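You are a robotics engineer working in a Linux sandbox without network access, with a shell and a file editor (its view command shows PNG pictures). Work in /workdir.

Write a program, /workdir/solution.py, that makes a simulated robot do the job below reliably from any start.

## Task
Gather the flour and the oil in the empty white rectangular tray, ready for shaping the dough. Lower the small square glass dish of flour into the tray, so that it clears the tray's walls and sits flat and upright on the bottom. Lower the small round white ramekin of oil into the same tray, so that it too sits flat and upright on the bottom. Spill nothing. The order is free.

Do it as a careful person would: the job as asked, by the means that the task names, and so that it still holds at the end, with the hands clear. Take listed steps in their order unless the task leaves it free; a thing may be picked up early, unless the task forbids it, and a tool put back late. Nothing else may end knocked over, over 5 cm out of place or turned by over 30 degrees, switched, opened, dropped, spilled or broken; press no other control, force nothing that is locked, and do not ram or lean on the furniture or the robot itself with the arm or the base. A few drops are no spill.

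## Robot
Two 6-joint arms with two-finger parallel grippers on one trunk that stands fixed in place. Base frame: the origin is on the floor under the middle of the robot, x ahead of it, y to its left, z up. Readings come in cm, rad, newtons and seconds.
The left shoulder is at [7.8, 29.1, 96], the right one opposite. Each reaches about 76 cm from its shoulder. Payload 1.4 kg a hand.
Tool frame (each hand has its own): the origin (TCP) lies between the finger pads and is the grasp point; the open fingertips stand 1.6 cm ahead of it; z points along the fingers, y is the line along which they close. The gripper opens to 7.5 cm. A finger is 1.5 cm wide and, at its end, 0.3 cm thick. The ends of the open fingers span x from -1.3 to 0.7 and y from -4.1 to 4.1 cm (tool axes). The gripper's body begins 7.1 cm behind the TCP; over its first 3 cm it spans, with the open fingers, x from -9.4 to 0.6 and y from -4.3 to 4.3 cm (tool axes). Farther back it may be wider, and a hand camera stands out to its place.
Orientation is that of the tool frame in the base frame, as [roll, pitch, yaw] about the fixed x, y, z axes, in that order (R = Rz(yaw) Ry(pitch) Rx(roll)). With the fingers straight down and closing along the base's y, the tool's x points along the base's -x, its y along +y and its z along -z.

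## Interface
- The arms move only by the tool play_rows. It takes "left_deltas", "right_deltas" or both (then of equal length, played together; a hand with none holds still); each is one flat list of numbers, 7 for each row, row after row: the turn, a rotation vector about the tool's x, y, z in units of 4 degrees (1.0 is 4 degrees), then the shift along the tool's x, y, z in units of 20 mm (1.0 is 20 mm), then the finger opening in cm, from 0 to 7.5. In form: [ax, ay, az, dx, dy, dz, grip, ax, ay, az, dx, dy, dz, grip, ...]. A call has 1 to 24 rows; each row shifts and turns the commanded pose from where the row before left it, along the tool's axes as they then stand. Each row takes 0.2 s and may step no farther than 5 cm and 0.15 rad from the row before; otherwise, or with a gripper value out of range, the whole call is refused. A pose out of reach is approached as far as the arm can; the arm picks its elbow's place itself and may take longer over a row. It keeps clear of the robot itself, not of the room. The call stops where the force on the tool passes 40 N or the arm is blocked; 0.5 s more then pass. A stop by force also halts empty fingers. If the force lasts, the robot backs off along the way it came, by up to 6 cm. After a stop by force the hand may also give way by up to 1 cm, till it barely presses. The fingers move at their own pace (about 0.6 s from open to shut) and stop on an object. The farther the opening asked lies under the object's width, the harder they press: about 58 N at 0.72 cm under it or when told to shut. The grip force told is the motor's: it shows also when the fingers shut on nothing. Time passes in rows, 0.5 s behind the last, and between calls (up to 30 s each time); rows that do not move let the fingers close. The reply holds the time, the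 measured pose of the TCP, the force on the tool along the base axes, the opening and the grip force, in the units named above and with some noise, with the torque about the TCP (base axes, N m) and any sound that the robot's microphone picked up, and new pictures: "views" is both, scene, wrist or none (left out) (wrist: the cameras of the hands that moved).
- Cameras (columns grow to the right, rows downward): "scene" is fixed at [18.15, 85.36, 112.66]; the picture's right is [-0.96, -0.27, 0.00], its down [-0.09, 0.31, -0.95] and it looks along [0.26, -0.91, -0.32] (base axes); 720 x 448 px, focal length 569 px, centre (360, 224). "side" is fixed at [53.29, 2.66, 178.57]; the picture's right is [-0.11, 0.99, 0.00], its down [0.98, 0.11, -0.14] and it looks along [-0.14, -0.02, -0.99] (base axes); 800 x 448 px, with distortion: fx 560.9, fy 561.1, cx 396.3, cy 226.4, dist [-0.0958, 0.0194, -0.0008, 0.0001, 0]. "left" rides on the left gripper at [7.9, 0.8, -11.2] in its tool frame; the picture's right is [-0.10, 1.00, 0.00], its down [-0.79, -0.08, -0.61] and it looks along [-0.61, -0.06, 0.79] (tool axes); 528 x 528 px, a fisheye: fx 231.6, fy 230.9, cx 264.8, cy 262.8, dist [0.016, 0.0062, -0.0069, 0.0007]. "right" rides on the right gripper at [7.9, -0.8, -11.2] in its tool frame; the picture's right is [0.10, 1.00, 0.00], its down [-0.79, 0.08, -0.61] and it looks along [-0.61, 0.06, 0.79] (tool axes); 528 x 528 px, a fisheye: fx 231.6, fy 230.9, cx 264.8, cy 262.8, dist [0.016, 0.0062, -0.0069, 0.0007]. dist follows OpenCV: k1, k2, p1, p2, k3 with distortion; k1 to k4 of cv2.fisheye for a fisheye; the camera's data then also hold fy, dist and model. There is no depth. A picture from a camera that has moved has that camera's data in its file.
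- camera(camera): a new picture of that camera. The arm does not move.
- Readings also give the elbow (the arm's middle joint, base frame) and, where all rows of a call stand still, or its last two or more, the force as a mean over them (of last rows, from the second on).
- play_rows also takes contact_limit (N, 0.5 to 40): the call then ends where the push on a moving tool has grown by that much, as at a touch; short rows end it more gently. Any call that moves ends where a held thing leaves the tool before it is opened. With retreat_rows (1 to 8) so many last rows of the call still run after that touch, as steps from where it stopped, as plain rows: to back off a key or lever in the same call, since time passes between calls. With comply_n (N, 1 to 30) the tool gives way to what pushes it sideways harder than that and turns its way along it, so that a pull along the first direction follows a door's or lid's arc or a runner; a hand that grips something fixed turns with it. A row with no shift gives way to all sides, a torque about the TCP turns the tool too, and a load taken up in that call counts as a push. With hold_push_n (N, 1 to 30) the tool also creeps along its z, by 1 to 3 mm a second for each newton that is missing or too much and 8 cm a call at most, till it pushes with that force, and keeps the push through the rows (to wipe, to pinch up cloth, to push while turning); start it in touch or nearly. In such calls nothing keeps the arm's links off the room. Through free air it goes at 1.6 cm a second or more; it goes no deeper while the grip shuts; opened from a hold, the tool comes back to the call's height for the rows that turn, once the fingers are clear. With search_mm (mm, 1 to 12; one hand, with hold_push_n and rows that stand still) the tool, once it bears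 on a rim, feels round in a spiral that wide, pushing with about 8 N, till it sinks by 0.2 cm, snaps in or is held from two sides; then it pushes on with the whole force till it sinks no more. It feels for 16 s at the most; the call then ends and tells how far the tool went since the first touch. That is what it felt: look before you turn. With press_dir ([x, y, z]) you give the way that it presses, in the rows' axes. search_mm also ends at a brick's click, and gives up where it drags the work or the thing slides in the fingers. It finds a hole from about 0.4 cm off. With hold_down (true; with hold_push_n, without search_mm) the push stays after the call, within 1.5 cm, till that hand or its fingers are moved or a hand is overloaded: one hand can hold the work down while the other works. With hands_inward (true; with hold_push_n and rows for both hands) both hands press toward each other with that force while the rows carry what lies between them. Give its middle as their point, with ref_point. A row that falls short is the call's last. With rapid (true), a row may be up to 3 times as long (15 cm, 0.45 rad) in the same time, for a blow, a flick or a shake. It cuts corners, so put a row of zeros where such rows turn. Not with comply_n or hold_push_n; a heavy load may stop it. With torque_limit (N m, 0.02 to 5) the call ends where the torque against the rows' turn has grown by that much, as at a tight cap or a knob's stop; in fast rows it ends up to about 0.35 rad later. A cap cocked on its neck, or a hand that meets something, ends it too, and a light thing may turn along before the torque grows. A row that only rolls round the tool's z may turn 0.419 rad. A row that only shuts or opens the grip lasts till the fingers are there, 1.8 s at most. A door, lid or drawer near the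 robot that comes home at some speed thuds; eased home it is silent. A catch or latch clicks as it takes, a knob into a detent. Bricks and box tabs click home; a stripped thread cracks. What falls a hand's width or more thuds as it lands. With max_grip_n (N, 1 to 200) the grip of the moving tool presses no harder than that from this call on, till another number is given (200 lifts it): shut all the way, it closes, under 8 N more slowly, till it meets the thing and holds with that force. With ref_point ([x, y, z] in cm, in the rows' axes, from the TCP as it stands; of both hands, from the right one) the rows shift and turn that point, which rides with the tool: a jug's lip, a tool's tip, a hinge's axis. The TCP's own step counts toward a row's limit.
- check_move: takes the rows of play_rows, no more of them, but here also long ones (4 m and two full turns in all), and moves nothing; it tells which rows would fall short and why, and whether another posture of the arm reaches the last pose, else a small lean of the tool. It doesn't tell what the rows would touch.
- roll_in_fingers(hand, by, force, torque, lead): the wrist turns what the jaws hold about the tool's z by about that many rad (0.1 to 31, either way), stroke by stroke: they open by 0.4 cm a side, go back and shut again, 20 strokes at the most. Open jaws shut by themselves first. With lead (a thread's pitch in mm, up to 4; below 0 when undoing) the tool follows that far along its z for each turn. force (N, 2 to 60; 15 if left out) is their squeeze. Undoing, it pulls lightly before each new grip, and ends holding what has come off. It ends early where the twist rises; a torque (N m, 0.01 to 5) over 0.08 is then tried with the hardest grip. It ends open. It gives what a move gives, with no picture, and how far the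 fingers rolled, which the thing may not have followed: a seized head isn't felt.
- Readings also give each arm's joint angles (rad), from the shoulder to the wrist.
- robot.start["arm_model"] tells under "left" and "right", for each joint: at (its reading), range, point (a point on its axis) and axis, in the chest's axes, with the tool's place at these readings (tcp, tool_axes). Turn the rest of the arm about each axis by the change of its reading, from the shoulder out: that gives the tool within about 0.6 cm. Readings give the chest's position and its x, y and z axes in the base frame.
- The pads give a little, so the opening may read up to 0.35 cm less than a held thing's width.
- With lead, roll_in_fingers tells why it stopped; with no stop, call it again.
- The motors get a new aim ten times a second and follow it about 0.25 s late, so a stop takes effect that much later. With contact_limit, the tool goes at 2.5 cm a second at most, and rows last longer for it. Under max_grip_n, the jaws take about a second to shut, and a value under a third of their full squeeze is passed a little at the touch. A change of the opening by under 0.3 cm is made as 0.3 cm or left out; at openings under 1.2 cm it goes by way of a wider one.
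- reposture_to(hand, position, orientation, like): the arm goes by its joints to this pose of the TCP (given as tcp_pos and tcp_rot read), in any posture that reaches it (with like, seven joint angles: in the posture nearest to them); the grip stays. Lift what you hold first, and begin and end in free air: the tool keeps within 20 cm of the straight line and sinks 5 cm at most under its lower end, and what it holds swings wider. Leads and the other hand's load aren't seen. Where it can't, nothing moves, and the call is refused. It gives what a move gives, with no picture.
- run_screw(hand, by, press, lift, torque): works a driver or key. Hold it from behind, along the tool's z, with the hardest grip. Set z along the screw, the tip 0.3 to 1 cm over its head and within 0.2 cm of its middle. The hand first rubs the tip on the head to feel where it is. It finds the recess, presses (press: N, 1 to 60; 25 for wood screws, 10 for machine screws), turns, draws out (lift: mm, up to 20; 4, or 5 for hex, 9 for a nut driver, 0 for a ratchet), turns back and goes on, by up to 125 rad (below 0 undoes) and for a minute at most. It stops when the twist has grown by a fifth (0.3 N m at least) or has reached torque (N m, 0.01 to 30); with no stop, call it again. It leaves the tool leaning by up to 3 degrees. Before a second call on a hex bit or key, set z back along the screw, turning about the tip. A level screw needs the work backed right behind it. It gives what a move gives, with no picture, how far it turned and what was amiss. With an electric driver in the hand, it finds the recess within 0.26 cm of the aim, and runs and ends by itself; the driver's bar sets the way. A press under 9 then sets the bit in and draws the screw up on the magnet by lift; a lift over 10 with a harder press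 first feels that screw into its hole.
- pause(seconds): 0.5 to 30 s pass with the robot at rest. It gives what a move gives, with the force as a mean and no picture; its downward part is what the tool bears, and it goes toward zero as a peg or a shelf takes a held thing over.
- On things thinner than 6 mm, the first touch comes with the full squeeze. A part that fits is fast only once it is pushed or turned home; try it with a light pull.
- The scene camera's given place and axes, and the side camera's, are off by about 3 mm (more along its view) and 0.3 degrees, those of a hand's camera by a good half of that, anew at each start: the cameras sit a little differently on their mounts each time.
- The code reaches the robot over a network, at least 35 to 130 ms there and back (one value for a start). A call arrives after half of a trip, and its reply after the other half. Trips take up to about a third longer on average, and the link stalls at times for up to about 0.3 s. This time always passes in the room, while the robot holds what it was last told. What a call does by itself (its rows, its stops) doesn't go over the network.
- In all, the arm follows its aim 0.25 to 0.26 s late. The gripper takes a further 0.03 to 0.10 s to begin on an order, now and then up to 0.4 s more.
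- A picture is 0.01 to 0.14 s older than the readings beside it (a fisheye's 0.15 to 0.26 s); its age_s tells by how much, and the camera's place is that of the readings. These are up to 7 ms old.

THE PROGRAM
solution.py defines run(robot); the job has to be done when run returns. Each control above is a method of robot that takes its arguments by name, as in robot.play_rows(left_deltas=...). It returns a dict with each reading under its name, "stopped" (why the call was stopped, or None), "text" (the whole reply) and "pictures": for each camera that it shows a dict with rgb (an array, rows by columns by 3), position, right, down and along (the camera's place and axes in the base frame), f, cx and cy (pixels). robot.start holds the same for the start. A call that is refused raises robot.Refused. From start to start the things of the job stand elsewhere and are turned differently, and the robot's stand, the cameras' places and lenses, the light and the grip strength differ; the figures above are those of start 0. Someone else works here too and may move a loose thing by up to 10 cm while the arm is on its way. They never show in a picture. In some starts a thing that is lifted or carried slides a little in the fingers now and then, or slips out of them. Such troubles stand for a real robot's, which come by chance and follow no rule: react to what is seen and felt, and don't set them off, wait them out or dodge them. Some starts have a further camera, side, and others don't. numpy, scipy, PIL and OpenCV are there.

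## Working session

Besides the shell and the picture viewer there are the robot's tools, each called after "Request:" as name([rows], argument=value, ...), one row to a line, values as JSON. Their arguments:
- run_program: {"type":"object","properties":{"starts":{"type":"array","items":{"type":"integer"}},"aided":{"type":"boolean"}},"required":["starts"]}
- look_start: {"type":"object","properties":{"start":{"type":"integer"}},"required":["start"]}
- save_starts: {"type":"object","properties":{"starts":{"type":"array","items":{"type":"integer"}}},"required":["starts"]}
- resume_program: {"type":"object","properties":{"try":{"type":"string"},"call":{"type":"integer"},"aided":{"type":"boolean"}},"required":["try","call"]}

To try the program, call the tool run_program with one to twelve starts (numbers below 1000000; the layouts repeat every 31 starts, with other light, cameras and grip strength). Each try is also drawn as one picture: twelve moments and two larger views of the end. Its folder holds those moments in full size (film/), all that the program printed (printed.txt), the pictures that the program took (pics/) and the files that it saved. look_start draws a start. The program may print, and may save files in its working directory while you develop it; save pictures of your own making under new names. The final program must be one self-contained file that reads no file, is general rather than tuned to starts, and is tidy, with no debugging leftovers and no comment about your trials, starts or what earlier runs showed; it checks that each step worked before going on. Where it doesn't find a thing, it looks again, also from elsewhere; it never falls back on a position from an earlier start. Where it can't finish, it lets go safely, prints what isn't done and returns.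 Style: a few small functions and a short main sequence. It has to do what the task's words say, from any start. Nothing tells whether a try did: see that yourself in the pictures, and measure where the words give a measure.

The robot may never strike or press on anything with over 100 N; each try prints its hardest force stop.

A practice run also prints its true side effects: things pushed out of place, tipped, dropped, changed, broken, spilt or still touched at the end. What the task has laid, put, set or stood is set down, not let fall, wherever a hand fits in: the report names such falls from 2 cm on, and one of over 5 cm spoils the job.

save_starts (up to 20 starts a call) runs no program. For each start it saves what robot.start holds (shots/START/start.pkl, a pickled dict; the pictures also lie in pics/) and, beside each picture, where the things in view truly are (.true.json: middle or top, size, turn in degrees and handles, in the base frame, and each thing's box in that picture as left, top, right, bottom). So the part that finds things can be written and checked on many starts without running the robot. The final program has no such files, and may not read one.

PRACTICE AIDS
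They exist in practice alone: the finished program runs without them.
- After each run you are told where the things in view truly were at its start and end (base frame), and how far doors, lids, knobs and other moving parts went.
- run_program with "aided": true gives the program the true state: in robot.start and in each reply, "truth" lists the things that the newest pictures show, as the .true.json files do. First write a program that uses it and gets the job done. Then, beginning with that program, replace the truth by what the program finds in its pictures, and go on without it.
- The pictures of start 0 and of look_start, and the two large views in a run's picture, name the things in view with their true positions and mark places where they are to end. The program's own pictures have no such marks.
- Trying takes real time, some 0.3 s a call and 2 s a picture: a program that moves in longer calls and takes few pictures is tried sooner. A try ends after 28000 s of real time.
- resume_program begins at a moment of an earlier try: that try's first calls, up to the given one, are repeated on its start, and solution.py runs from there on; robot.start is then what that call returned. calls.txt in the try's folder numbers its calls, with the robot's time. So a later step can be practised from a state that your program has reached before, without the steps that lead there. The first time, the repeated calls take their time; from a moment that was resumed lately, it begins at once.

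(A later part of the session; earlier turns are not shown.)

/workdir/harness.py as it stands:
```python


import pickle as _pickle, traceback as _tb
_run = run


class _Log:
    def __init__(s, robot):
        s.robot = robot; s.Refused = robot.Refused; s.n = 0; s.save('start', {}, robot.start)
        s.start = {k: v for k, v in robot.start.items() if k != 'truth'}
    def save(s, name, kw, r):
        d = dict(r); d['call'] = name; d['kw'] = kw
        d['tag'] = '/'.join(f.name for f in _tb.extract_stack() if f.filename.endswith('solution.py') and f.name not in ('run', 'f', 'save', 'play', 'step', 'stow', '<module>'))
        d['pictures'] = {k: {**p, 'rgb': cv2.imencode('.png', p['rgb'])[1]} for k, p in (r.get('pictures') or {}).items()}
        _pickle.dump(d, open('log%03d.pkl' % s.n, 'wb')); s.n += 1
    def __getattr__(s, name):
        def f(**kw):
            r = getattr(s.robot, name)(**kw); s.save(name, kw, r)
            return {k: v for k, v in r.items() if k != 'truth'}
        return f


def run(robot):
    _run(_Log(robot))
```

View /workdir/v/a.png

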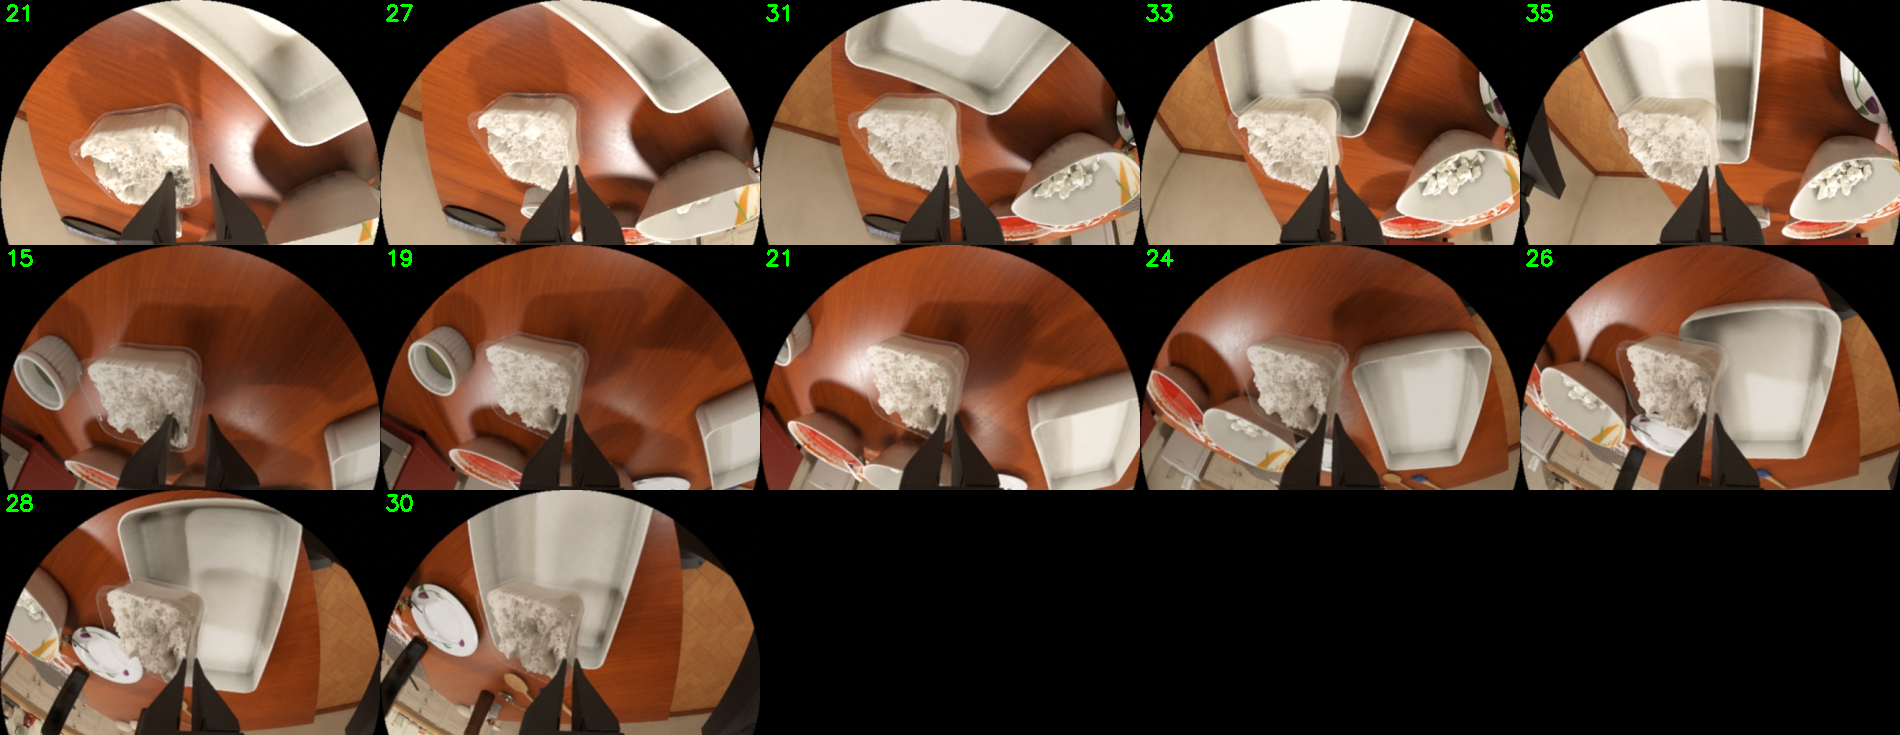

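```bash
cd /workdir; ls; ls runs; wc -l core.py harness.py; sed -n 1,330p core.py
```

```text
avg.py
core.py
core_v1.py
crop.py
data.py
e1.py
e2.py
e3.py
grips.py
harness.py
kin.py
lib0.py
pics
rel.py
replay.py
runs
sheet.py
shots
solution.py
start0
t1.py
t2.py
t3.py
t4.py
t5.py
t6.py
t7.pkl
t7.py
tab.py
tclear.py
tdet.py
tfeat.py
tl.py
tplan.py
v
vis0.py
vis1.py
vis2.py
003_start0
004_start0
005_start0
005_start10
005_start4
005_start6
006_start0
006_start3
006_start6
007_start0
007_start10
007_start2
007_start3
007_start4
007_start6
008_start0
008_start2
008_start3
008_start4
008_start6
008_start7
  745 core.py
   24 harness.py
  769 total
"""Put the glass dish of flour and the ramekin of oil into the white tray.

Both dishes are wider than the jaws, so each is pinched by its wall. The hand cameras
find a thing by fitting its outline, which also tells how far the hand truly leans.
A dish too far off for a steep grip is first set down nearer and taken anew.
Lengths are in cm and angles in rad, in the base frame.
"""
from collections import namedtuple
from contextlib import suppress
from dataclasses import dataclass, replace
from functools import cache

import cv2
import numpy as np
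from scipy.spatial.transform import Rotation

UP = np.array([0.0, 0.0, 1.0])
TABLE = 76.0
TRAY_FLOOR = 0.4
LOW, HIGH = 3.0, 7.5                # height of a carried dish's foot: over the table, over rims
JAWS_TO_TAKE, JAWS_TO_LEAVE = 3.2, 2.4
TILTS = np.radians(np.arange(18, 67, 3))
STEEP = np.radians(43)              # tilted farther, the hand camera hangs lower than the rims
HEADINGS = np.radians(np.arange(0, 360, 10))
CAMERA = np.array([7.9, 0.0, -11.2])
BASES = {"left": np.array([6.0, 30.0, 96.0]), "right": np.array([6.0, -30.0, 96.0])}
LOOKOUTS = [(45, 15), (58, -12), (45, -50), (35, 35), (68, 8), (33, -10), (62, -45), (60, 40)]

# The outline that shows: a rounded box, narrower by taper at its foot.
Body = namedtuple("Body", "half corner taper foot top")
# outer: half width over all; wall: radius and rim height of the wall; hang: its lean in the jaws;
# slot: the dish's place along the tray; noise: how far the real outline strays from the body.
Kind = namedtuple("Kind", "name body outer period noise wall hang slot", defaults=(None, 0, 0))
FLOUR = Kind("flour dish", Body((4.67, 4.67), 1.6, 0.4, 0.5, 4.25), (5.4, 5.4), np.pi / 2, 0.45,
             (4.9, 5.2), np.radians(9), 5.7)
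OIL = Kind("ramekin", Body((4.47, 4.47), 4.47, 0.3, 0.0, 4.5), (4.5, 4.5), 0.0, 0.12,
           (4.1, 4.6), np.radians(-1), 6.7)
TRAY = Kind("tray", Body((8.5, 14.0), 2.0, 0.0, 0.0, 5.0), (8.5, 14.0), np.pi, 0.15)
DISHES = (FLOUR, OIL)

Sight = namedtuple("Sight", "thing lean match seen oil rough")
Plan = namedtuple("Plan", "cost hand side tilt heading goal swing")


class Trouble(Exception):
    """A step did not work."""


# ---------------------------------------------------------------- geometry

def turn(vector):
    return Rotation.from_rotvec(vector).as_matrix()


def turn_of(matrix):
    return Rotation.from_matrix(matrix).as_rotvec()


def level(heading):
    return np.stack([np.cos(heading), np.sin(heading), 0 * heading], -1)


def wrap(angle, period=2 * np.pi):
    return (angle + period / 2) % period - period / 2


def nearest_yaw(yaw, wanted, period):
    """Of the turns at which a thing looks the same, the one nearest to the wanted one."""
    return wanted + wrap(yaw - wanted, period) if period else wanted


def dot(a, b):
    return (a * b).sum(-1)


def tool_axes(heading, tilt, roll=0.0):
    """Fingers down, tilted toward the heading, then rolled about the heading."""
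    heading, tilt, roll = np.broadcast_arrays(heading, tilt, roll)
    ahead, roll, tilt = level(heading), roll[..., None], tilt[..., None]
    y = np.cross(UP, ahead) * np.cos(roll) + UP * np.sin(roll)
    z = ahead * np.sin(tilt) - np.cross(ahead, y) * np.cos(tilt)
    return np.stack([np.cross(y, z), y, z], -1)


def posture(name, tcp, axes):
    """An arm's stretch from shoulder to wrist, and its wrist's pitch and roll, at these poses."""
    x, z = axes[..., 0], axes[..., 2]
    wrist = tcp - 16.63 * z - 4.4 * x - BASES[name]
    out = level(np.arctan2(wrist[..., 1], wrist[..., 0]))
    across = np.cross(UP, out)
    link = z - dot(z, across)[..., None] * across
    link /= np.linalg.norm(link, axis=-1, keepdims=True)
    joint = wrist - 7.4 * link - 2.0 * out
    stretch = np.linalg.norm(joint, axis=-1)
    forearm = np.arctan2(dot(joint, out), joint[..., 2]) + np.arccos(np.minimum(stretch / 51.62, 1))
    pitch = np.arctan2(dot(link, out), link[..., 2]) % (2 * np.pi) - forearm - 0.24
    x_unrolled = np.cross(across, link)
    return stretch, pitch, np.arctan2(dot(x, np.cross(z, x_unrolled)), dot(x, x_unrolled))


@dataclass
class Thing:
    """A thing that stands upright, with the middle of its foot at place."""
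    kind: Kind
    place: np.ndarray
    yaw: float

    @property
    def axes(self):
        return turn(UP * self.yaw)

    def gap(self, points):
        """How far points lie outside the thing, seen from above."""
        corner = self.kind.body.corner
        q = np.abs((points - self.place) @ self.axes)[..., :2] - self.kind.outer + corner
        return np.linalg.norm(np.maximum(q, 0), axis=-1) + np.minimum(q.max(-1), 0) - corner

    def distance(self, other):
        return np.linalg.norm((self.place - other.place)[:2])

    def holds(self, other):
        return other.kind is not self.kind and self.gap(other.place) < -3

    def moved(self, old, new):
        """This thing, carried along with another from its old pose to its new one."""
        return Thing(self.kind, new.place + new.axes @ old.axes.T @ (self.place - old.place),
                     self.yaw + new.yaw - old.yaw)


# ---------------------------------------------------------------- seeing

class View:
    """One picture of a hand camera, with the hand's known lean taken out."""

    def __init__(self, hand):
        self.camera = camera = hand.reading["pictures"][hand.name]
        self.tcp, self.tool = hand.pose()
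        fix = self.tool @ hand.lean.T @ self.tool.T
        self.eye = self.tcp + (np.asarray(camera["position"]) - self.tcp) @ fix
        self.axes = np.array([camera["right"], camera["down"], camera["along"]]) @ fix
        soft = cv2.GaussianBlur(camera["rgb"].astype(np.float32), (0, 0), 0.9)
        self.free = cv2.circle(np.zeros(soft.shape[:2], np.float32), (264, 264), 255, 1, -1)
        self.free[328:] = 0
        finger = np.array([[0.7, 0, 1.6], [-0.8, 0, 1.6], [0.7, 0.3, 1.6], [-0.8, 0.3, 1.6],
                           [-6, 0, -4.5], [0.7, 0, -5.6], [0.7, 2.7, -5.6], [0.7, 2.3, -3.8]])
        for side in (1, -1):
            self.hide(self.tcp + ((finger + [0, hand.width() / 2, 0]) * [1, side, 1]) @ self.tool.T)
        red, green, blue = np.log(soft + 12).transpose(2, 0, 1)
        pink = np.maximum(0, red + blue - 2 * green + 0.05)
        self.pale = 0.5 + 0.5 * np.tanh((0.55 - red + green - 1.5 * pink) / 0.35)   # wood is 0
        self.white = (self.pale > 0.6) & (blue - red < 0.2) & (blue > np.percentile(blue[self.free > 0], 20) + 0.3)
        self.light = green
        self.olive = (green - blue - 1.5 * np.abs(red - green)).clip(0)
        grain = np.sqrt(cv2.cornerMinEigenVal(soft.mean(-1), 7).clip(0))
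        self.rough = ((grain / np.median(grain[self.free > 0]) - 1.5) / 1.5).clip(0, 1)
        self.rough *= cv2.erode(self.white.astype(np.uint8), np.ones((9, 9), np.uint8))

    def project(self, points):
        camera, seen = self.camera, (points - self.eye) @ self.axes.T
        off_axis = np.hypot(seen[..., 0], seen[..., 1]) + 1e-9
        angle = np.arctan2(off_axis, seen[..., 2])
        bent = angle * np.polyval([*camera["dist"][3::-1], 1], np.minimum(angle, 1.4) ** 2)
        focal = np.array([camera["f"], camera["fy"]])
        return seen[..., :2] * (bent / off_axis)[..., None] * focal + [camera["cx"], camera["cy"]]

    def cover(self, points):
        hull = cv2.convexHull(self.project(points).astype(np.int32))
        return cv2.fillConvexPoly(np.zeros(self.free.shape, np.uint8), hull, 1)

    def hide(self, points):
        self.free[cv2.dilate(self.cover(points), np.ones((7, 7), np.uint8)) > 0] = 0

    def read(self, image, pixels):
        """The image at these pixels; nan where they are hidden."""
        grid = (pixels - 0.5).astype(np.float32).reshape(len(pixels), -1, 2)
        value, free = (cv2.remap(i, grid, None, cv2.INTER_LINEAR) for i in (image, self.free))
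        return np.where(free > 0.99, value, np.nan).reshape(pixels.shape[:-1])

    def mean(self, image, points):
        """The image's mean over each row of points; nan where most of them are hidden."""
        values = self.read(image, self.project(points))
        count = np.isfinite(values).sum(1)
        return np.nansum(values, 1) / np.where(count > 0.4 * values.shape[1], count, np.nan)


@cache
def ring(body, count=72):
    """Points round the body's top edge, at height 0, and their outward normals."""
    a, b = np.array(body.half) - body.corner
    angles = np.r_[np.linspace(np.arange(4), np.arange(1, 5), 9, axis=1).ravel(), 4] * np.pi / 2
    centres = np.repeat([[a, b, 0], [-a, b, 0], [-a, -b, 0], [a, -b, 0], [a, b, 0]], [9] * 4 + [1], 0)
    path = centres + body.corner * level(angles)
    run = np.r_[0, np.cumsum(np.linalg.norm(np.diff(path, axis=0), axis=1) + 1e-9)]
    at = (np.arange(count) + 0.5) / count * run[-1]
    return np.stack([np.interp(at, run, c) for c in path.T], 1), level(np.interp(at, run, angles))


def rims(body, scale=1.0):
    """The body's lower and upper edge, scaled about its middle."""
    (points, normals), middle = ring(body), UP * (body.foot + body.top) / 2
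    edges = np.array([points - body.taper * normals + UP * body.foot, points + UP * body.top])
    return middle + scale * (edges - middle)


def outline(body, eye):
    """Points and tangents of the outline seen from eye, in the body's own frame."""
    (foot, top), normals = rims(body), ring(body)[1]
    facing = dot(normals * (body.top - body.foot) - UP * body.taper, eye - top) > 0
    points, tangents = [np.where(facing[:, None], foot, top)], [np.cross(UP, normals)]
    for k in np.flatnonzero(facing != np.roll(facing, 1)):
        k -= facing[k]
        points.append(foot[k] + np.linspace(0.1, 0.8, 7)[:, None] * (top[k] - foot[k]))
        tangents.append(np.tile((top[k] - foot[k]) / 5, (7, 1)))
    return np.vstack(points), np.vstack(tangents)


def match_edges(view, body, place, axes, width):
    """Outline points, the sharp pale edges near them, their normals and how well they match."""
    points, tangents = outline(body, axes.T @ (view.eye - place))
    pixels = view.project(place + points @ axes.T)
    normals = (view.project(place + (points + 0.05 * tangents) @ axes.T) - pixels)[:, ::-1] * [1, -1]
    normals *= np.sign(dot(normals, pixels - view.project(place + 2.5 * axes[:, 2])))[:, None]
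    normals /= np.linalg.norm(normals, axis=1, keepdims=True) + 1e-9
    span = int(2.5 * width) + 1
    steps = np.arange(-span - 5, span + 6)
    line, light = (view.read(i, pixels[:, None] + steps[:, None] * normals[:, None]) for i in (view.pale, view.light))
    fine, broad = line[:, 3:-7] - line[:, 7:-3], line[:, :-10] - line[:, 10:]
    glare = (light[:, 7:-3] - light[:, 3:-7]).clip(0, 0.15) * (np.minimum(line[:, 3:-7], line[:, 7:-3]) > 0.55)
    edge = np.nan_to_num(np.fmax(np.fmin(fine, 1.6 * fine - 0.6 * broad), glare)) ** 2
    near = np.exp(-0.5 * (steps[5:-5] / width) ** 2)
    pull = (edge / (edge + 0.25 ** 2) * near) ** 2
    shift = pull @ steps[5:-5] / (pull.sum(1) + 1e-12)
    match = (edge / (edge + 0.08 ** 2) * near).max(1)
    match[np.isnan(fine[:, span])] = np.nan
    return points, pixels + normals * shift[:, None], normals, match


def fit(view, kind, place, axes, prior, search=1.5):
    """The pose whose outline suits the picture and the prior; its match and the share in sight."""
    scale = view.camera["f"] / np.linalg.norm(view.eye - place)
    finest = max(1.3, 0.13 * scale)
    for width in np.geomspace(max(search * scale, finest), finest, 14):
        points, edges, normals, match = match_edges(view, kind.body, place, axes, width)
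        weight = np.sqrt(np.nan_to_num(match)) / np.hypot(width, 2 * kind.noise * scale)

        def misfit(step):
            p, a = place + step[:3], turn(step[3:]) @ axes
            return np.r_[weight * dot(view.project(p + points @ a.T) - edges, normals), prior(p, a)]

        now = misfit(np.zeros(6))
        slope = np.stack([(misfit(1e-4 * e) - now) / 1e-4 for e in np.eye(6)], 1)
        step = -1.2 * np.linalg.solve(slope.T @ slope + np.diag([0.03] * 3 + [3] * 3), slope.T @ now)
        place, axes = place + step[:3], turn(step[3:]) @ axes
    points, _, _, match = match_edges(view, kind.body, place, axes, finest)
    size = np.isfinite(match) / np.linalg.norm(place + points @ axes.T - view.eye, axis=1)
    return place, axes, np.nan_to_num(match) @ size / (size.sum() + 1e-9), np.isfinite(match).mean()


def is_white(view, kind, place, axes):
    """Whether no wood shows inside an outline, and it is light but for the oil and the shade."""
    inside = view.cover(place + np.vstack(rims(kind.body, 0.85)) @ axes.T) * view.free > 0
    return (inside.sum() > 30 and (view.pale[inside] > 0.6).mean() > 0.88
            and view.white[inside].mean() > (0.75 if kind is TRAY else 0.4))


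def patch(body, scale, height):
    """Points that fill a level patch shaped like the body."""
    return np.vstack(ring(body, 16)[0] * scale * np.sqrt(np.linspace(0.1, 1, 4))[:, None, None]) + UP * height


def oiliness(view, places, axes):
    """How much more olive the middle of a ramekin at each of these places is than its rim."""
    middle, rim = patch(OIL.body, 0.4, 3.2), ring(OIL.body, 24)[0] * 0.95 + UP * 4.5
    return np.subtract(*(view.mean(view.olive, places[:, None] + p @ axes.T) for p in (middle, rim)))


def roughness(view, places, axes):
    """How grainy the top of a dish of flour at each of these places is, from 0 to 1."""
    return view.mean(view.rough, places[:, None] + patch(FLOUR.body, 0.85, FLOUR.body.top) @ axes.T)


def sight(view, guess, sure=np.inf, search=1.5):
    """Fit a standing thing near a guess that is sure to so many cm; None if it isn't there."""
    def prior(p, a):
        height = a[:, 2] @ (view.tcp - p) - (view.tcp[2] - TABLE)
        twist = turn_of(a @ guess.axes.T)[2]
        return np.r_[a[:2, 2] / 0.04, height / 0.6, (p - guess.place)[:2] / sure, twist * 20 / sure]

    place, axes, match, seen = fit(view, guess.kind, guess.place, guess.axes, prior, search)
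    if axes[2, 2] < np.cos(0.17) or not is_white(view, guess.kind, place, axes):
        return None
    lean = turn(np.cross(axes[:, 2], UP))
    upright, ray = lean @ axes, view.eye - place - 3.2 * UP
    thing = Thing(guess.kind, view.tcp + lean @ (place - view.tcp), np.arctan2(upright[1, 0], upright[0, 0]))
    oil = oiliness(view, place[None], axes)[0] if ray[2] > 0.5 * np.linalg.norm(ray) else np.nan
    return Sight(thing, lean, match, seen, oil, roughness(view, place[None], axes)[0])


def likely_places(view, kind, centre, radius):
    """The few poses round the centre whose outline best parts pale from wood."""
    step = 2.0 if kind is TRAY else 1.0
    grid = np.mgrid[-radius:radius:step, -radius:radius:step, 0:1].reshape(3, -1).T + [*centre[:2], TABLE]
    in_reach = (grid[:, 0] > 18) & (np.hypot(grid[:, 0] - 6, abs(grid[:, 1]) - 30) < 85)
    grid = grid[in_reach & (np.linalg.norm(grid - view.eye, axis=1) < 68)]
    if len(grid):
        grid = grid[~(view.read(view.pale, view.project(grid[None] + UP * 3))[0] < 0.6)]
    if not len(grid):
        return []
    yaws = np.arange(0, kind.period or 0.1, np.radians(10 if kind is TRAY else 15))
    scores = []
    for yaw in yaws:
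        points, normals = (v @ turn(UP * yaw).T for v in ring(kind.body, 28))
        points = grid[:, None] + points
        points[..., 2] += np.where(dot(points - view.eye, normals) > 0, kind.body.top, kind.body.foot)
        inner, outer = (view.read(view.pale, view.project(points + s * normals)) for s in (-1.2 * step, step))
        scores.append(np.nan_to_num((inner - outer).clip(-0.1, 0.5), nan=0.12).mean(1))
    score, turned, found = np.max(scores, 0), np.argmax(scores, 0), []
    while len(found) < 5 and score.max() > 0.15:
        best = score.argmax()
        found.append(Thing(kind, grid[best], yaws[turned[best]]))
        score[np.linalg.norm(grid - grid[best], axis=1) < 4] = 0
    return found


def quality(found):
    return found.match * min(1.0, found.seen + 0.15) if found else 0.0


def detect(view, kind, centre, radius):
    """The best sight of this kind round the centre that holds what it should, or None."""
```

```bash
cd /workdir; sed -n 330,800p core.py; cat harness.py
```

```text
    """The best sight of this kind round the centre that holds what it should, or None."""
    sights = filter(None, (sight(view, guess) for guess in likely_places(view, kind, centre, radius)))
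    filled = (s for s in sights if {TRAY: True, OIL: s.oil > 0.1, FLOUR: s.oil < 0.06 and s.rough > 0.4}[kind])
    return max(filled, key=quality, default=None)


def contents(view, tray):
    """The dishes in the tray: on its white, smooth floor they show by their oil and their flour."""
    grid = np.mgrid[-4:4.1:0.5, -10:10.1:0.5, 0:1].reshape(3, -1).T @ tray.axes.T + tray.place + UP * TRAY_FLOOR
    found = {}
    for kind, mark, enough in ((OIL, oiliness, 0.1), (FLOUR, roughness, 0.5)):
        score = np.nan_to_num(mark(view, grid, tray.axes))
        for other in found.values():
            score[other.gap(grid) < 3.5] = 0
        if score.max() > enough:
            weights = (score - 0.8 * score.max()).clip(0)
            found[kind] = Thing(kind, weights @ grid / weights.sum(), tray.yaw)
    return found


# ---------------------------------------------------------------- moving

class Hand:
    def __init__(self, robot, name):
        self.robot, self.name, self.reading = robot, name, robot.start
        self.lean = np.eye(3)           # from the tool's axes as read to the true ones
        self.aim = self.read_axes()     # the commanded axes, along which rows are given
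        self.jaws = 7.5
        self.load = None                # the held dish's kind, place and axes in the tool frame

    def read_axes(self):
        return Rotation.from_euler("xyz", self.reading[self.name + "_tcp_rot"]).as_matrix()

    def pose(self):
        return np.array(self.reading[self.name + "_tcp_pos"]), self.read_axes() @ self.lean

    def width(self):
        return self.reading[self.name + "_grip_width"]

    def play(self, rows, **options):
        flat = [float(v) for row in rows for v in (*row, self.jaws)]
        self.reading = self.robot.play_rows(**{self.name + "_deltas": flat}, **options)
        if self.reading["stopped"] or np.linalg.norm(turn_of(self.aim.T @ self.read_axes())) > 0.15:
            self.aim = self.read_axes()
        if self.load and self.width() < 0.2:
            name, self.load = self.load[0].name, None
            raise Trouble(f"the {name} has left the fingers")
        if self.reading["stopped"]:
            raise Trouble(self.reading["stopped"])

    def grip(self, opening):
        self.jaws = opening
        self.play(np.zeros((4, 6)))

    def step(self, shift, twist=np.zeros(3), speed=1.0):
        """Shift and turn the commanded pose along the base axes, easing in and out."""
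        count = min(24, int(max(np.linalg.norm(shift), np.linalg.norm(twist) / 0.04) / speed) + 2)
        shares = np.minimum(np.minimum(np.arange(1, count + 1), np.arange(count, 0, -1)), 2.0)
        rows = []
        for share in shares / shares.sum():
            rows.append([*(self.aim.T @ twist * share / np.radians(4)), *(self.aim.T @ shift * share / 2)])
            self.aim = turn(twist * share) @ self.aim
        self.play(rows)

    def move(self, tcp, axes, speed=1.0, within=None):
        """Go straight to a pose; with within, go on making up for the soft joints' lag."""
        for attempt in range(4 if within else 1):
            here, now = self.pose()
            shift, twist = tcp - here, turn_of(axes @ now.T)
            if attempt and np.linalg.norm(shift) < within and np.linalg.norm(twist) < 0.035:
                return
            self.step(shift, twist, speed)
        if within and np.linalg.norm(tcp - self.pose()[0]) > within + 1.0:
            raise Trouble(f"the {self.name} hand does not get to its place")

    def hover(self, point, height=108.5):
        """Go high above the table, with the camera on a point of it."""
        out = np.array(point[:2]) - BASES[self.name][:2]
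        heading, distance = np.arctan2(out[1], out[0]), np.clip(np.linalg.norm(out) - 12, 27, 44)
        place = BASES[self.name] * [1, 1, 0] + distance * level(heading) + UP * height
        self.move(place, tool_axes(heading, np.radians(17 + 0.6 * (distance - 27))), speed=3)

    def park(self):
        self.hover(BASES[self.name] * [5, 1.5, 0], 106)

    def look(self):
        """A picture taken at rest."""
        for _ in range(3):
            before = self.pose()[0]
            self.play(np.zeros((1, 6)), views="wrist")
            if np.linalg.norm(self.pose()[0] - before) < 0.4:
                break
        return View(self)

    def learn_lean(self, found):
        """The clean outlines of the tray and the ramekin show which way is up."""
        if found.thing.kind is not FLOUR:
            self.lean = self.read_axes().T @ found.lean @ self.pose()[1]

    def check_load(self):
        """See how the dish now sits in the jaws; returns the picture with the dish masked out."""
        view = self.look()
        kind, held, held_axes = self.load

        def pinched(p, a):
            shift, twist = view.tool.T @ (p - view.tcp) - held, turn_of(view.tool.T @ a @ held_axes.T)
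            return np.r_[shift / [0.7, 0.2, 0.7], twist / [0.02, 0.08, 0.02]]

        place, axes = view.tcp + view.tool @ held, view.tool @ held_axes
        new_place, new_axes, match, _ = fit(view, kind, place, axes, pinched, 1.0)
        if match > 0.55:
            place, axes = new_place, new_axes
            self.load = kind, view.tool.T @ (place - view.tcp), view.tool.T @ axes
        view.hide(place + np.vstack(rims(kind.body, 1.15)) @ axes.T)
        return view

    def load_height(self):
        here, axes = self.pose()
        return (here + axes @ self.load[1])[2] - TABLE

    def bring(self, spot, height, speed=1.2, within=None):
        """Move the held dish, level, to this height over a spot."""
        _, held, held_axes = self.load
        axes = spot.axes @ held_axes.T
        tcp = spot.place + UP * height - axes @ held
        if (np.abs(posture(self.name, tcp, axes)) > [53, 1.62, 2.0]).any():
            raise Trouble(f"the {self.name} hand can't reach that far with its grip")
        self.move(tcp, axes, speed, within)

    def set_down(self, spot):
        """Lower the dish till the ground bears it."""
        if self.load_height() > 6:
            self.bring(spot, 6.0, within=0.6)
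            self.bring(spot, 3.0)
        self.bring(spot, 1.0, speed=0.7)
        self.bring(spot, -0.3, speed=0.5)
        self.step(-0.8 * UP, speed=0.4)

    def let_go(self):
        """Open the jaws a little and draw them out upward."""
        self.load = None
        if self.pose()[0][2] < TABLE + 20:
            self.grip(max(self.jaws, JAWS_TO_LEAVE))
            here, axes = self.pose()
            inward = (BASES[self.name] - here) * [1, 1, 0]
            self.move(here + 3.5 * UP, axes, speed=0.8)
            self.move(here + 11 * UP + 0.04 * inward, axes, speed=1.5)
            self.move(here + 18 * UP + 0.15 * inward, axes, speed=3)


# ---------------------------------------------------------------- planning

def grip_pose(kind, place, side, tilt, heading):
    """The tool's pose on a dish's wall; the dish lies to this side of the heading."""
    side, tilt, heading = np.broadcast_arrays(side, tilt, heading)
    (radius, rim), ahead = kind.wall, level(heading)
    depth = np.interp(tilt, [0.7, 1.05], [2.1, 1.6])
    height = rim - depth + 1.6 * np.cos(tilt) + 0.7 * np.sin(tilt)
    back = np.interp(tilt, [0.7, 1.05], [0.5, 0.9])
    tcp = place - (side * radius)[..., None] * np.cross(UP, ahead) - back[..., None] * ahead
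    return tcp + height[..., None] * UP, tool_axes(heading, tilt, side * kind.hang)


def headings_for(thing):
    return thing.yaw + np.arange(4) * np.pi / 2 if thing.kind.period else HEADINGS


def strain(name, thing, others, rise):
    """How awkward each grip on a thing is, by side, tilt and heading; inf where it can't be had."""
    side, tilt, heading = np.meshgrid([1, -1], TILTS, headings_for(thing), indexing="ij")
    tcp, axes = grip_pose(thing.kind, thing.place * [1, 1, 0] + UP * TABLE, side, tilt, heading)
    stretch, pitch, roll = posture(name, tcp + UP * rise, axes)
    camera, finger = tcp + axes @ CAMERA, tcp - 2.2 * side[..., None] * axes[..., 1]
    cost = ((tilt - 0.35) / 0.3) ** 2 + (roll / 0.7) ** 2 + (stretch - 49).clip(0) ** 2
    barred = (stretch > 51.3) | (abs(pitch) > 1.45) | (abs(roll) > 1.6)
    barred |= (camera[..., 0] < 20) & (camera[..., 2] < 91)
    for other in others:
        room = abs(other.gap(finger)) if other.kind is TRAY else other.gap(finger)
        cost += 2 * (1.5 - room).clip(0) ** 2
        barred |= (room < 0.3) | (tilt > STEEP) & (other.gap(camera) < 4)
    return np.where(barred, np.inf, cost)


def best_plan(dish, goals, others, hands, rise, favourite=None):
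    """The least awkward hand and grip that serve the dish both where it is and at a goal."""
    plans = []
    for hand in hands:
        taking = strain(hand.name, dish, others, rise)
        if rise > LOW + 1:
            taking[:, TILTS > STEEP] = np.inf
        for goal in goals:
            swing = wrap(headings_for(goal) - headings_for(dish)[:, None])
            cost = taking[..., None] + strain(hand.name, goal, others, rise)[:, :, None] + 0.4 * swing ** 2
            cost[..., abs(swing) > 2.2] = np.inf
            s, t, a, b = np.unravel_index(cost.argmin(), cost.shape)
            plans.append(Plan(cost.min() + (hand is not favourite), hand, (1, -1)[s], TILTS[t],
                              headings_for(dish)[a], goal, swing[a, b]))
    return min(plans, key=lambda plan: plan.cost)


def slots(kind, tray, others):
    """Where a dish may go in the tray: at either end, or amid the room that the other one leaves."""
    along, offsets, end = tray.axes[:, 1], [kind.slot, -kind.slot], TRAY.outer[1] - 0.3
    for other in filter(tray.holds, others):
        at = (other.place - tray.place) @ along
        room = end + abs(at) - other.kind.outer[0]
        offsets = [-np.sign(at) * (end - room / 2)] if room > 2 * kind.outer[0] + 1.5 else []
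    return [Thing(kind, tray.place + offset * along + UP * TRAY_FLOOR, tray.yaw) for offset in offsets]


def way_is_free(dish, goal, others, margin, behind=np.zeros(3)):
    """Whether a dish, and the hand camera behind it, can go low and straight to a goal."""
    path = dish.place + np.linspace(0, 1, 30)[:, None] * (goal.place - dish.place)
    size = np.hypot(*dish.kind.outer) if dish.kind.period else dish.kind.outer[0]
    rooms = [np.minimum(o.gap(path) - size, o.gap(path + behind) - 2) for o in others]
    return all(room.min() > min(margin, room[0] - 0.3) for room in rooms)


def free_spots(dish, others, corners):
    """Spots for a dish on the bare table between the places where the things first stood."""
    places = [np.array([a, b, 8 - a - b]) / 8 @ corners for a in range(9) for b in range(9 - a)]
    return [replace(dish, place=place + UP * dish.place[2]) for place in places
            if min(o.gap(place) for o in others) > dish.kind.outer[0] + 4]


def make_plan(dish, tray, others, corners, hands, favourite=None):
    """Straight into the tray if one steep grip serves; else to a free spot from which one does."""
    goals = slots(dish.kind, tray, others)
    if not goals:
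        raise Trouble("no room is left in the tray")
    plans = [best_plan(dish, goals, others, hands, HIGH + 0.5, favourite)]
    for spot in free_spots(dish, others, corners) if plans[0].cost > 16 else []:
        first = best_plan(dish, [spot], others, hands, LOW, favourite)
        behind = -13.5 * level(first.heading) * (first.tilt > STEEP)
        if np.isfinite(first.cost) and spot.distance(dish) > 3 and way_is_free(dish, spot, others, 3.5, behind):
            then = best_plan(spot, goals, others, hands, HIGH + 0.5)
            plans.append(first._replace(cost=0.2 * first.cost + then.cost + 0.1 * spot.distance(dish)))
    plan = min(plans, key=lambda plan: plan.cost)
    if not np.isfinite(plan.cost):
        raise Trouble(f"no grip reaches the {dish.kind.name}")
    return plan


# ---------------------------------------------------------------- the job

class Job:
    def __init__(self, robot):
        self.hands = [Hand(robot, name) for name in BASES]
        self.hand = None        # the one at work; the other stays parked
        self.things = {}        # where each was last seen; a held dish: where it could be put back
        self.handled = set()
        self.corners = None

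    def call_up(self, hand):
        if hand is not self.hand:
            next(other for other in self.hands if other is not hand).park()
            self.hand = hand

    def others(self, kind):
        return [thing for thing in self.things.values() if thing.kind is not kind]

    def left_to_do(self):
        return [k for k in DISHES if k not in self.things or not self.things[TRAY].holds(self.things[k])]

    def survey(self):
        """Look from one high place after another till the tray and both dishes have been seen well."""
        best = dict.fromkeys((TRAY, *DISHES))
        for kind, point in [(k, t.place) for k, t in self.things.items()] + [(None, p) for p in LOOKOUTS]:
            if quality(best.get(kind)) > 0.75:
                continue
            self.call_up(min(self.hands, key=lambda h: np.hypot(*(BASES[h.name][:2] - point[:2]))))
            self.hand.hover(point)
            view = self.hand.look()
            found = {k: detect(view, k, view.tcp + 12 * view.axes[2], 45) for k in best}
            if quality(found[TRAY]) > 0.75 and np.linalg.norm(found[TRAY].thing.place - view.eye) < 53:
                self.hand.learn_lean(found[TRAY])
                for k, dish in contents(View(self.hand), found[TRAY].thing).items():
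                    if k in self.handled and self.things[TRAY].gap(dish.place) < 8:
                        found[k] = Sight(dish, None, 1.0, 1.0, None, None)
            best = {k: max(best[k], found[k], key=quality) for k in best}
            if all(quality(b) > 0.75 for b in best.values()):
                break
        for kind, found in best.items():
            if quality(found) < 0.5:
                raise Trouble(f"the {kind.name} is not to be seen")
        self.things = {kind: found.thing for kind, found in best.items()}
        if self.corners is None:
            self.corners = np.array([thing.place * [1, 1, 0] for thing in self.things.values()])

    def relocate(self, view, kind):
        """Find a thing where it was last seen, or nearby; returns whether it shows."""
        last = self.things[kind]
        found = sight(view, last, sure=2.0, search=2.0)
        if not found or found.match < (0.4 if kind is FLOUR else 0.65):
            found = detect(view, kind, last.place, 14)
            if not found or found.match < 0.65:
                return False
        if found.seen < 0.3:
            return False
        self.hand.learn_lean(found)
        now = replace(found.thing, yaw=nearest_yaw(found.thing.yaw, last.yaw, kind.period))
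        for thing in filter(last.holds, self.others(kind)):
            self.things[thing.kind] = thing.moved(last, now)
        self.things[kind] = now
        return True

    def approach(self, kind):
        """Plan a grip, and look at the dish from above it till the plan suits what is seen."""
        favourite = None
        for _ in range(5):
            dish = self.things[kind]
            plan = make_plan(dish, self.things[TRAY], self.others(kind), self.corners, self.hands, favourite)
            tcp, axes = grip_pose(kind, dish.place, plan.side, plan.tilt, plan.heading)
            lookout = tcp + 11 * UP + (BASES[plan.hand.name] - tcp) * [0.06, 0.06, 0]
            here, now = plan.hand.pose()
            if favourite and np.linalg.norm(lookout - here) < 5 and np.linalg.norm(turn_of(axes @ now.T)) < 0.4:
                return plan
            self.call_up(plan.hand)
            favourite, plan.hand.jaws = plan.hand, JAWS_TO_TAKE
            self.hand.move(lookout, axes, speed=2.5)
            self.relocate(self.hand.look(), TRAY)
            if not self.relocate(View(self.hand), kind):
                raise Trouble(f"the {kind.name} is not where it was")
        raise Trouble(f"no settled plan for the {kind.name}")

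    def take(self, kind, plan):
        """Lower the jaws round the wall, looking again on the way, and shut them."""
        def grip():
            dish = self.things[kind]
            return grip_pose(kind, dish.place, plan.side, plan.tilt, nearest_yaw(dish.yaw, plan.heading, kind.period))

        hand, planned = self.hand, self.things[kind]
        hand.move(grip()[0] + 4.5 * UP, grip()[1], within=0.5)
        if not self.relocate(hand.look(), kind) or self.things[kind].distance(planned) > 2.5:
            raise Trouble(f"the {kind.name} has been moved")
        hand.move(grip()[0] + 2.3 * UP, grip()[1])
        hand.move(*grip(), within=0.4)
        self.relocate(hand.look(), kind)
        dish, (tcp, axes), (here, now) = self.things[kind], grip(), hand.pose()
        if np.linalg.norm(tcp - here) > 1.3:
            raise Trouble(f"the fingers did not get round the wall of the {kind.name}")
        hand.grip(0.0)
        if not 0.2 < hand.width() < 1.6:
            raise Trouble(f"the fingers missed the wall of the {kind.name}")
        held, across = now.T @ (dish.place - here), axes[:, 1] @ (dish.place - tcp)
        hand.load = kind, np.array([held[0], across, held[2]]), axes.T @ dish.axes
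        self.handled.add(kind)

    def carry(self, kind, plan):
        """Lift the dish and take it over its goal, low while the way is free, looking after each leg."""
        hand, dish, height = self.hand, self.things[kind], LOW
        goal = replace(plan.goal, yaw=nearest_yaw(plan.goal.yaw, dish.yaw + plan.swing, kind.period))
        into_tray = self.things[TRAY].holds(goal)
        hand.bring(dish, LOW, speed=0.7, within=1.0)
        for _ in range(14):
            tray = self.things[TRAY]
            seen = self.relocate(hand.check_load(), TRAY)
            if into_tray:
                goal = goal.moved(tray, self.things[TRAY])
            if goal.distance(dish) < 2.5 and abs(goal.yaw - dish.yaw) < 0.3:
                if into_tray and not seen:
                    raise Trouble("the tray is no longer in sight")
                return goal
            share = 1 / np.ceil(max(goal.distance(dish) / 9, abs(goal.yaw - dish.yaw) / 0.5))
            ahead = Thing(kind, dish.place + share * (goal.place - dish.place), dish.yaw + share * (goal.yaw - dish.yaw))
            if height == LOW and not way_is_free(dish, ahead, self.others(kind), 2.5):
                if not into_tray:
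                    return dish
                height = HIGH
                hand.bring(dish, HIGH, within=1.0)
            hand.bring(ahead, height)
            dish = ahead
            if height == LOW:
                self.things[kind] = dish
        raise Trouble("the tray keeps moving")

    def shift(self, kind):
        """Take a dish into the tray, or to a spot from which the tray can be reached."""
        plan = self.approach(kind)
        self.take(kind, plan)
        goal = self.carry(kind, plan)
        self.hand.set_down(goal)
        self.things[kind] = goal
        self.hand.let_go()

    def put_back(self):
        """Set a held dish down on the nearest bare spot."""
        if self.hand.load:
            spot = last = self.things[self.hand.load[0]]
            others = self.others(last.kind)
            if self.hand.load_height() > LOW + 2:
                if min(o.gap(last.place) for o in others) < last.kind.outer[0] + 1.5:
                    spot = min(free_spots(last, others, self.corners), key=last.distance, default=last)
                self.hand.bring(spot, HIGH)
            self.hand.set_down(spot)
            self.things[spot.kind] = spot


def run(robot):
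    job, troubles = Job(robot), (Trouble, robot.Refused)
    for moves_left in range(10, -1, -1):
        try:
            job.survey()
            if not job.left_to_do() or not moves_left:
                break
            job.shift(job.left_to_do()[0])
        except troubles as trouble:
            print(f"Starting over: {trouble}.")
            with suppress(*troubles):
                job.put_back()
            with suppress(*troubles):
                job.hand.let_go()
    with suppress(*troubles):
        job.hand.park()
    for kind in job.left_to_do():
        print(f"Not done: the {kind.name} is not in the tray.")


import pickle as _pickle, traceback as _tb
_run = run


class _Log:
    def __init__(s, robot):
        s.robot = robot; s.Refused = robot.Refused; s.n = 0; s.save('start', {}, robot.start)
        s.start = {k: v for k, v in robot.start.items() if k != 'truth'}
    def save(s, name, kw, r):
        d = dict(r); d['call'] = name; d['kw'] = kw
        d['tag'] = '/'.join(f.name for f in _tb.extract_stack() if f.filename.endswith('solution.py') and f.name not in ('run', 'f', 'save', 'play', 'step', 'stow', '<module>'))
        d['pictures'] = {k: {**p, 'rgb': cv2.imencode('.png', p['rgb'])[1]} for k, p in (r.get('pictures') or {}).items()}
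        _pickle.dump(d, open('log%03d.pkl' % s.n, 'wb')); s.n += 1
    def __getattr__(s, name):
        def f(**kw):
            r = getattr(s.robot, name)(**kw); s.save(name, kw, r)
            return {k: v for k, v in r.items() if k != 'truth'}
        return f


def run(robot):
    _run(_Log(robot))
```

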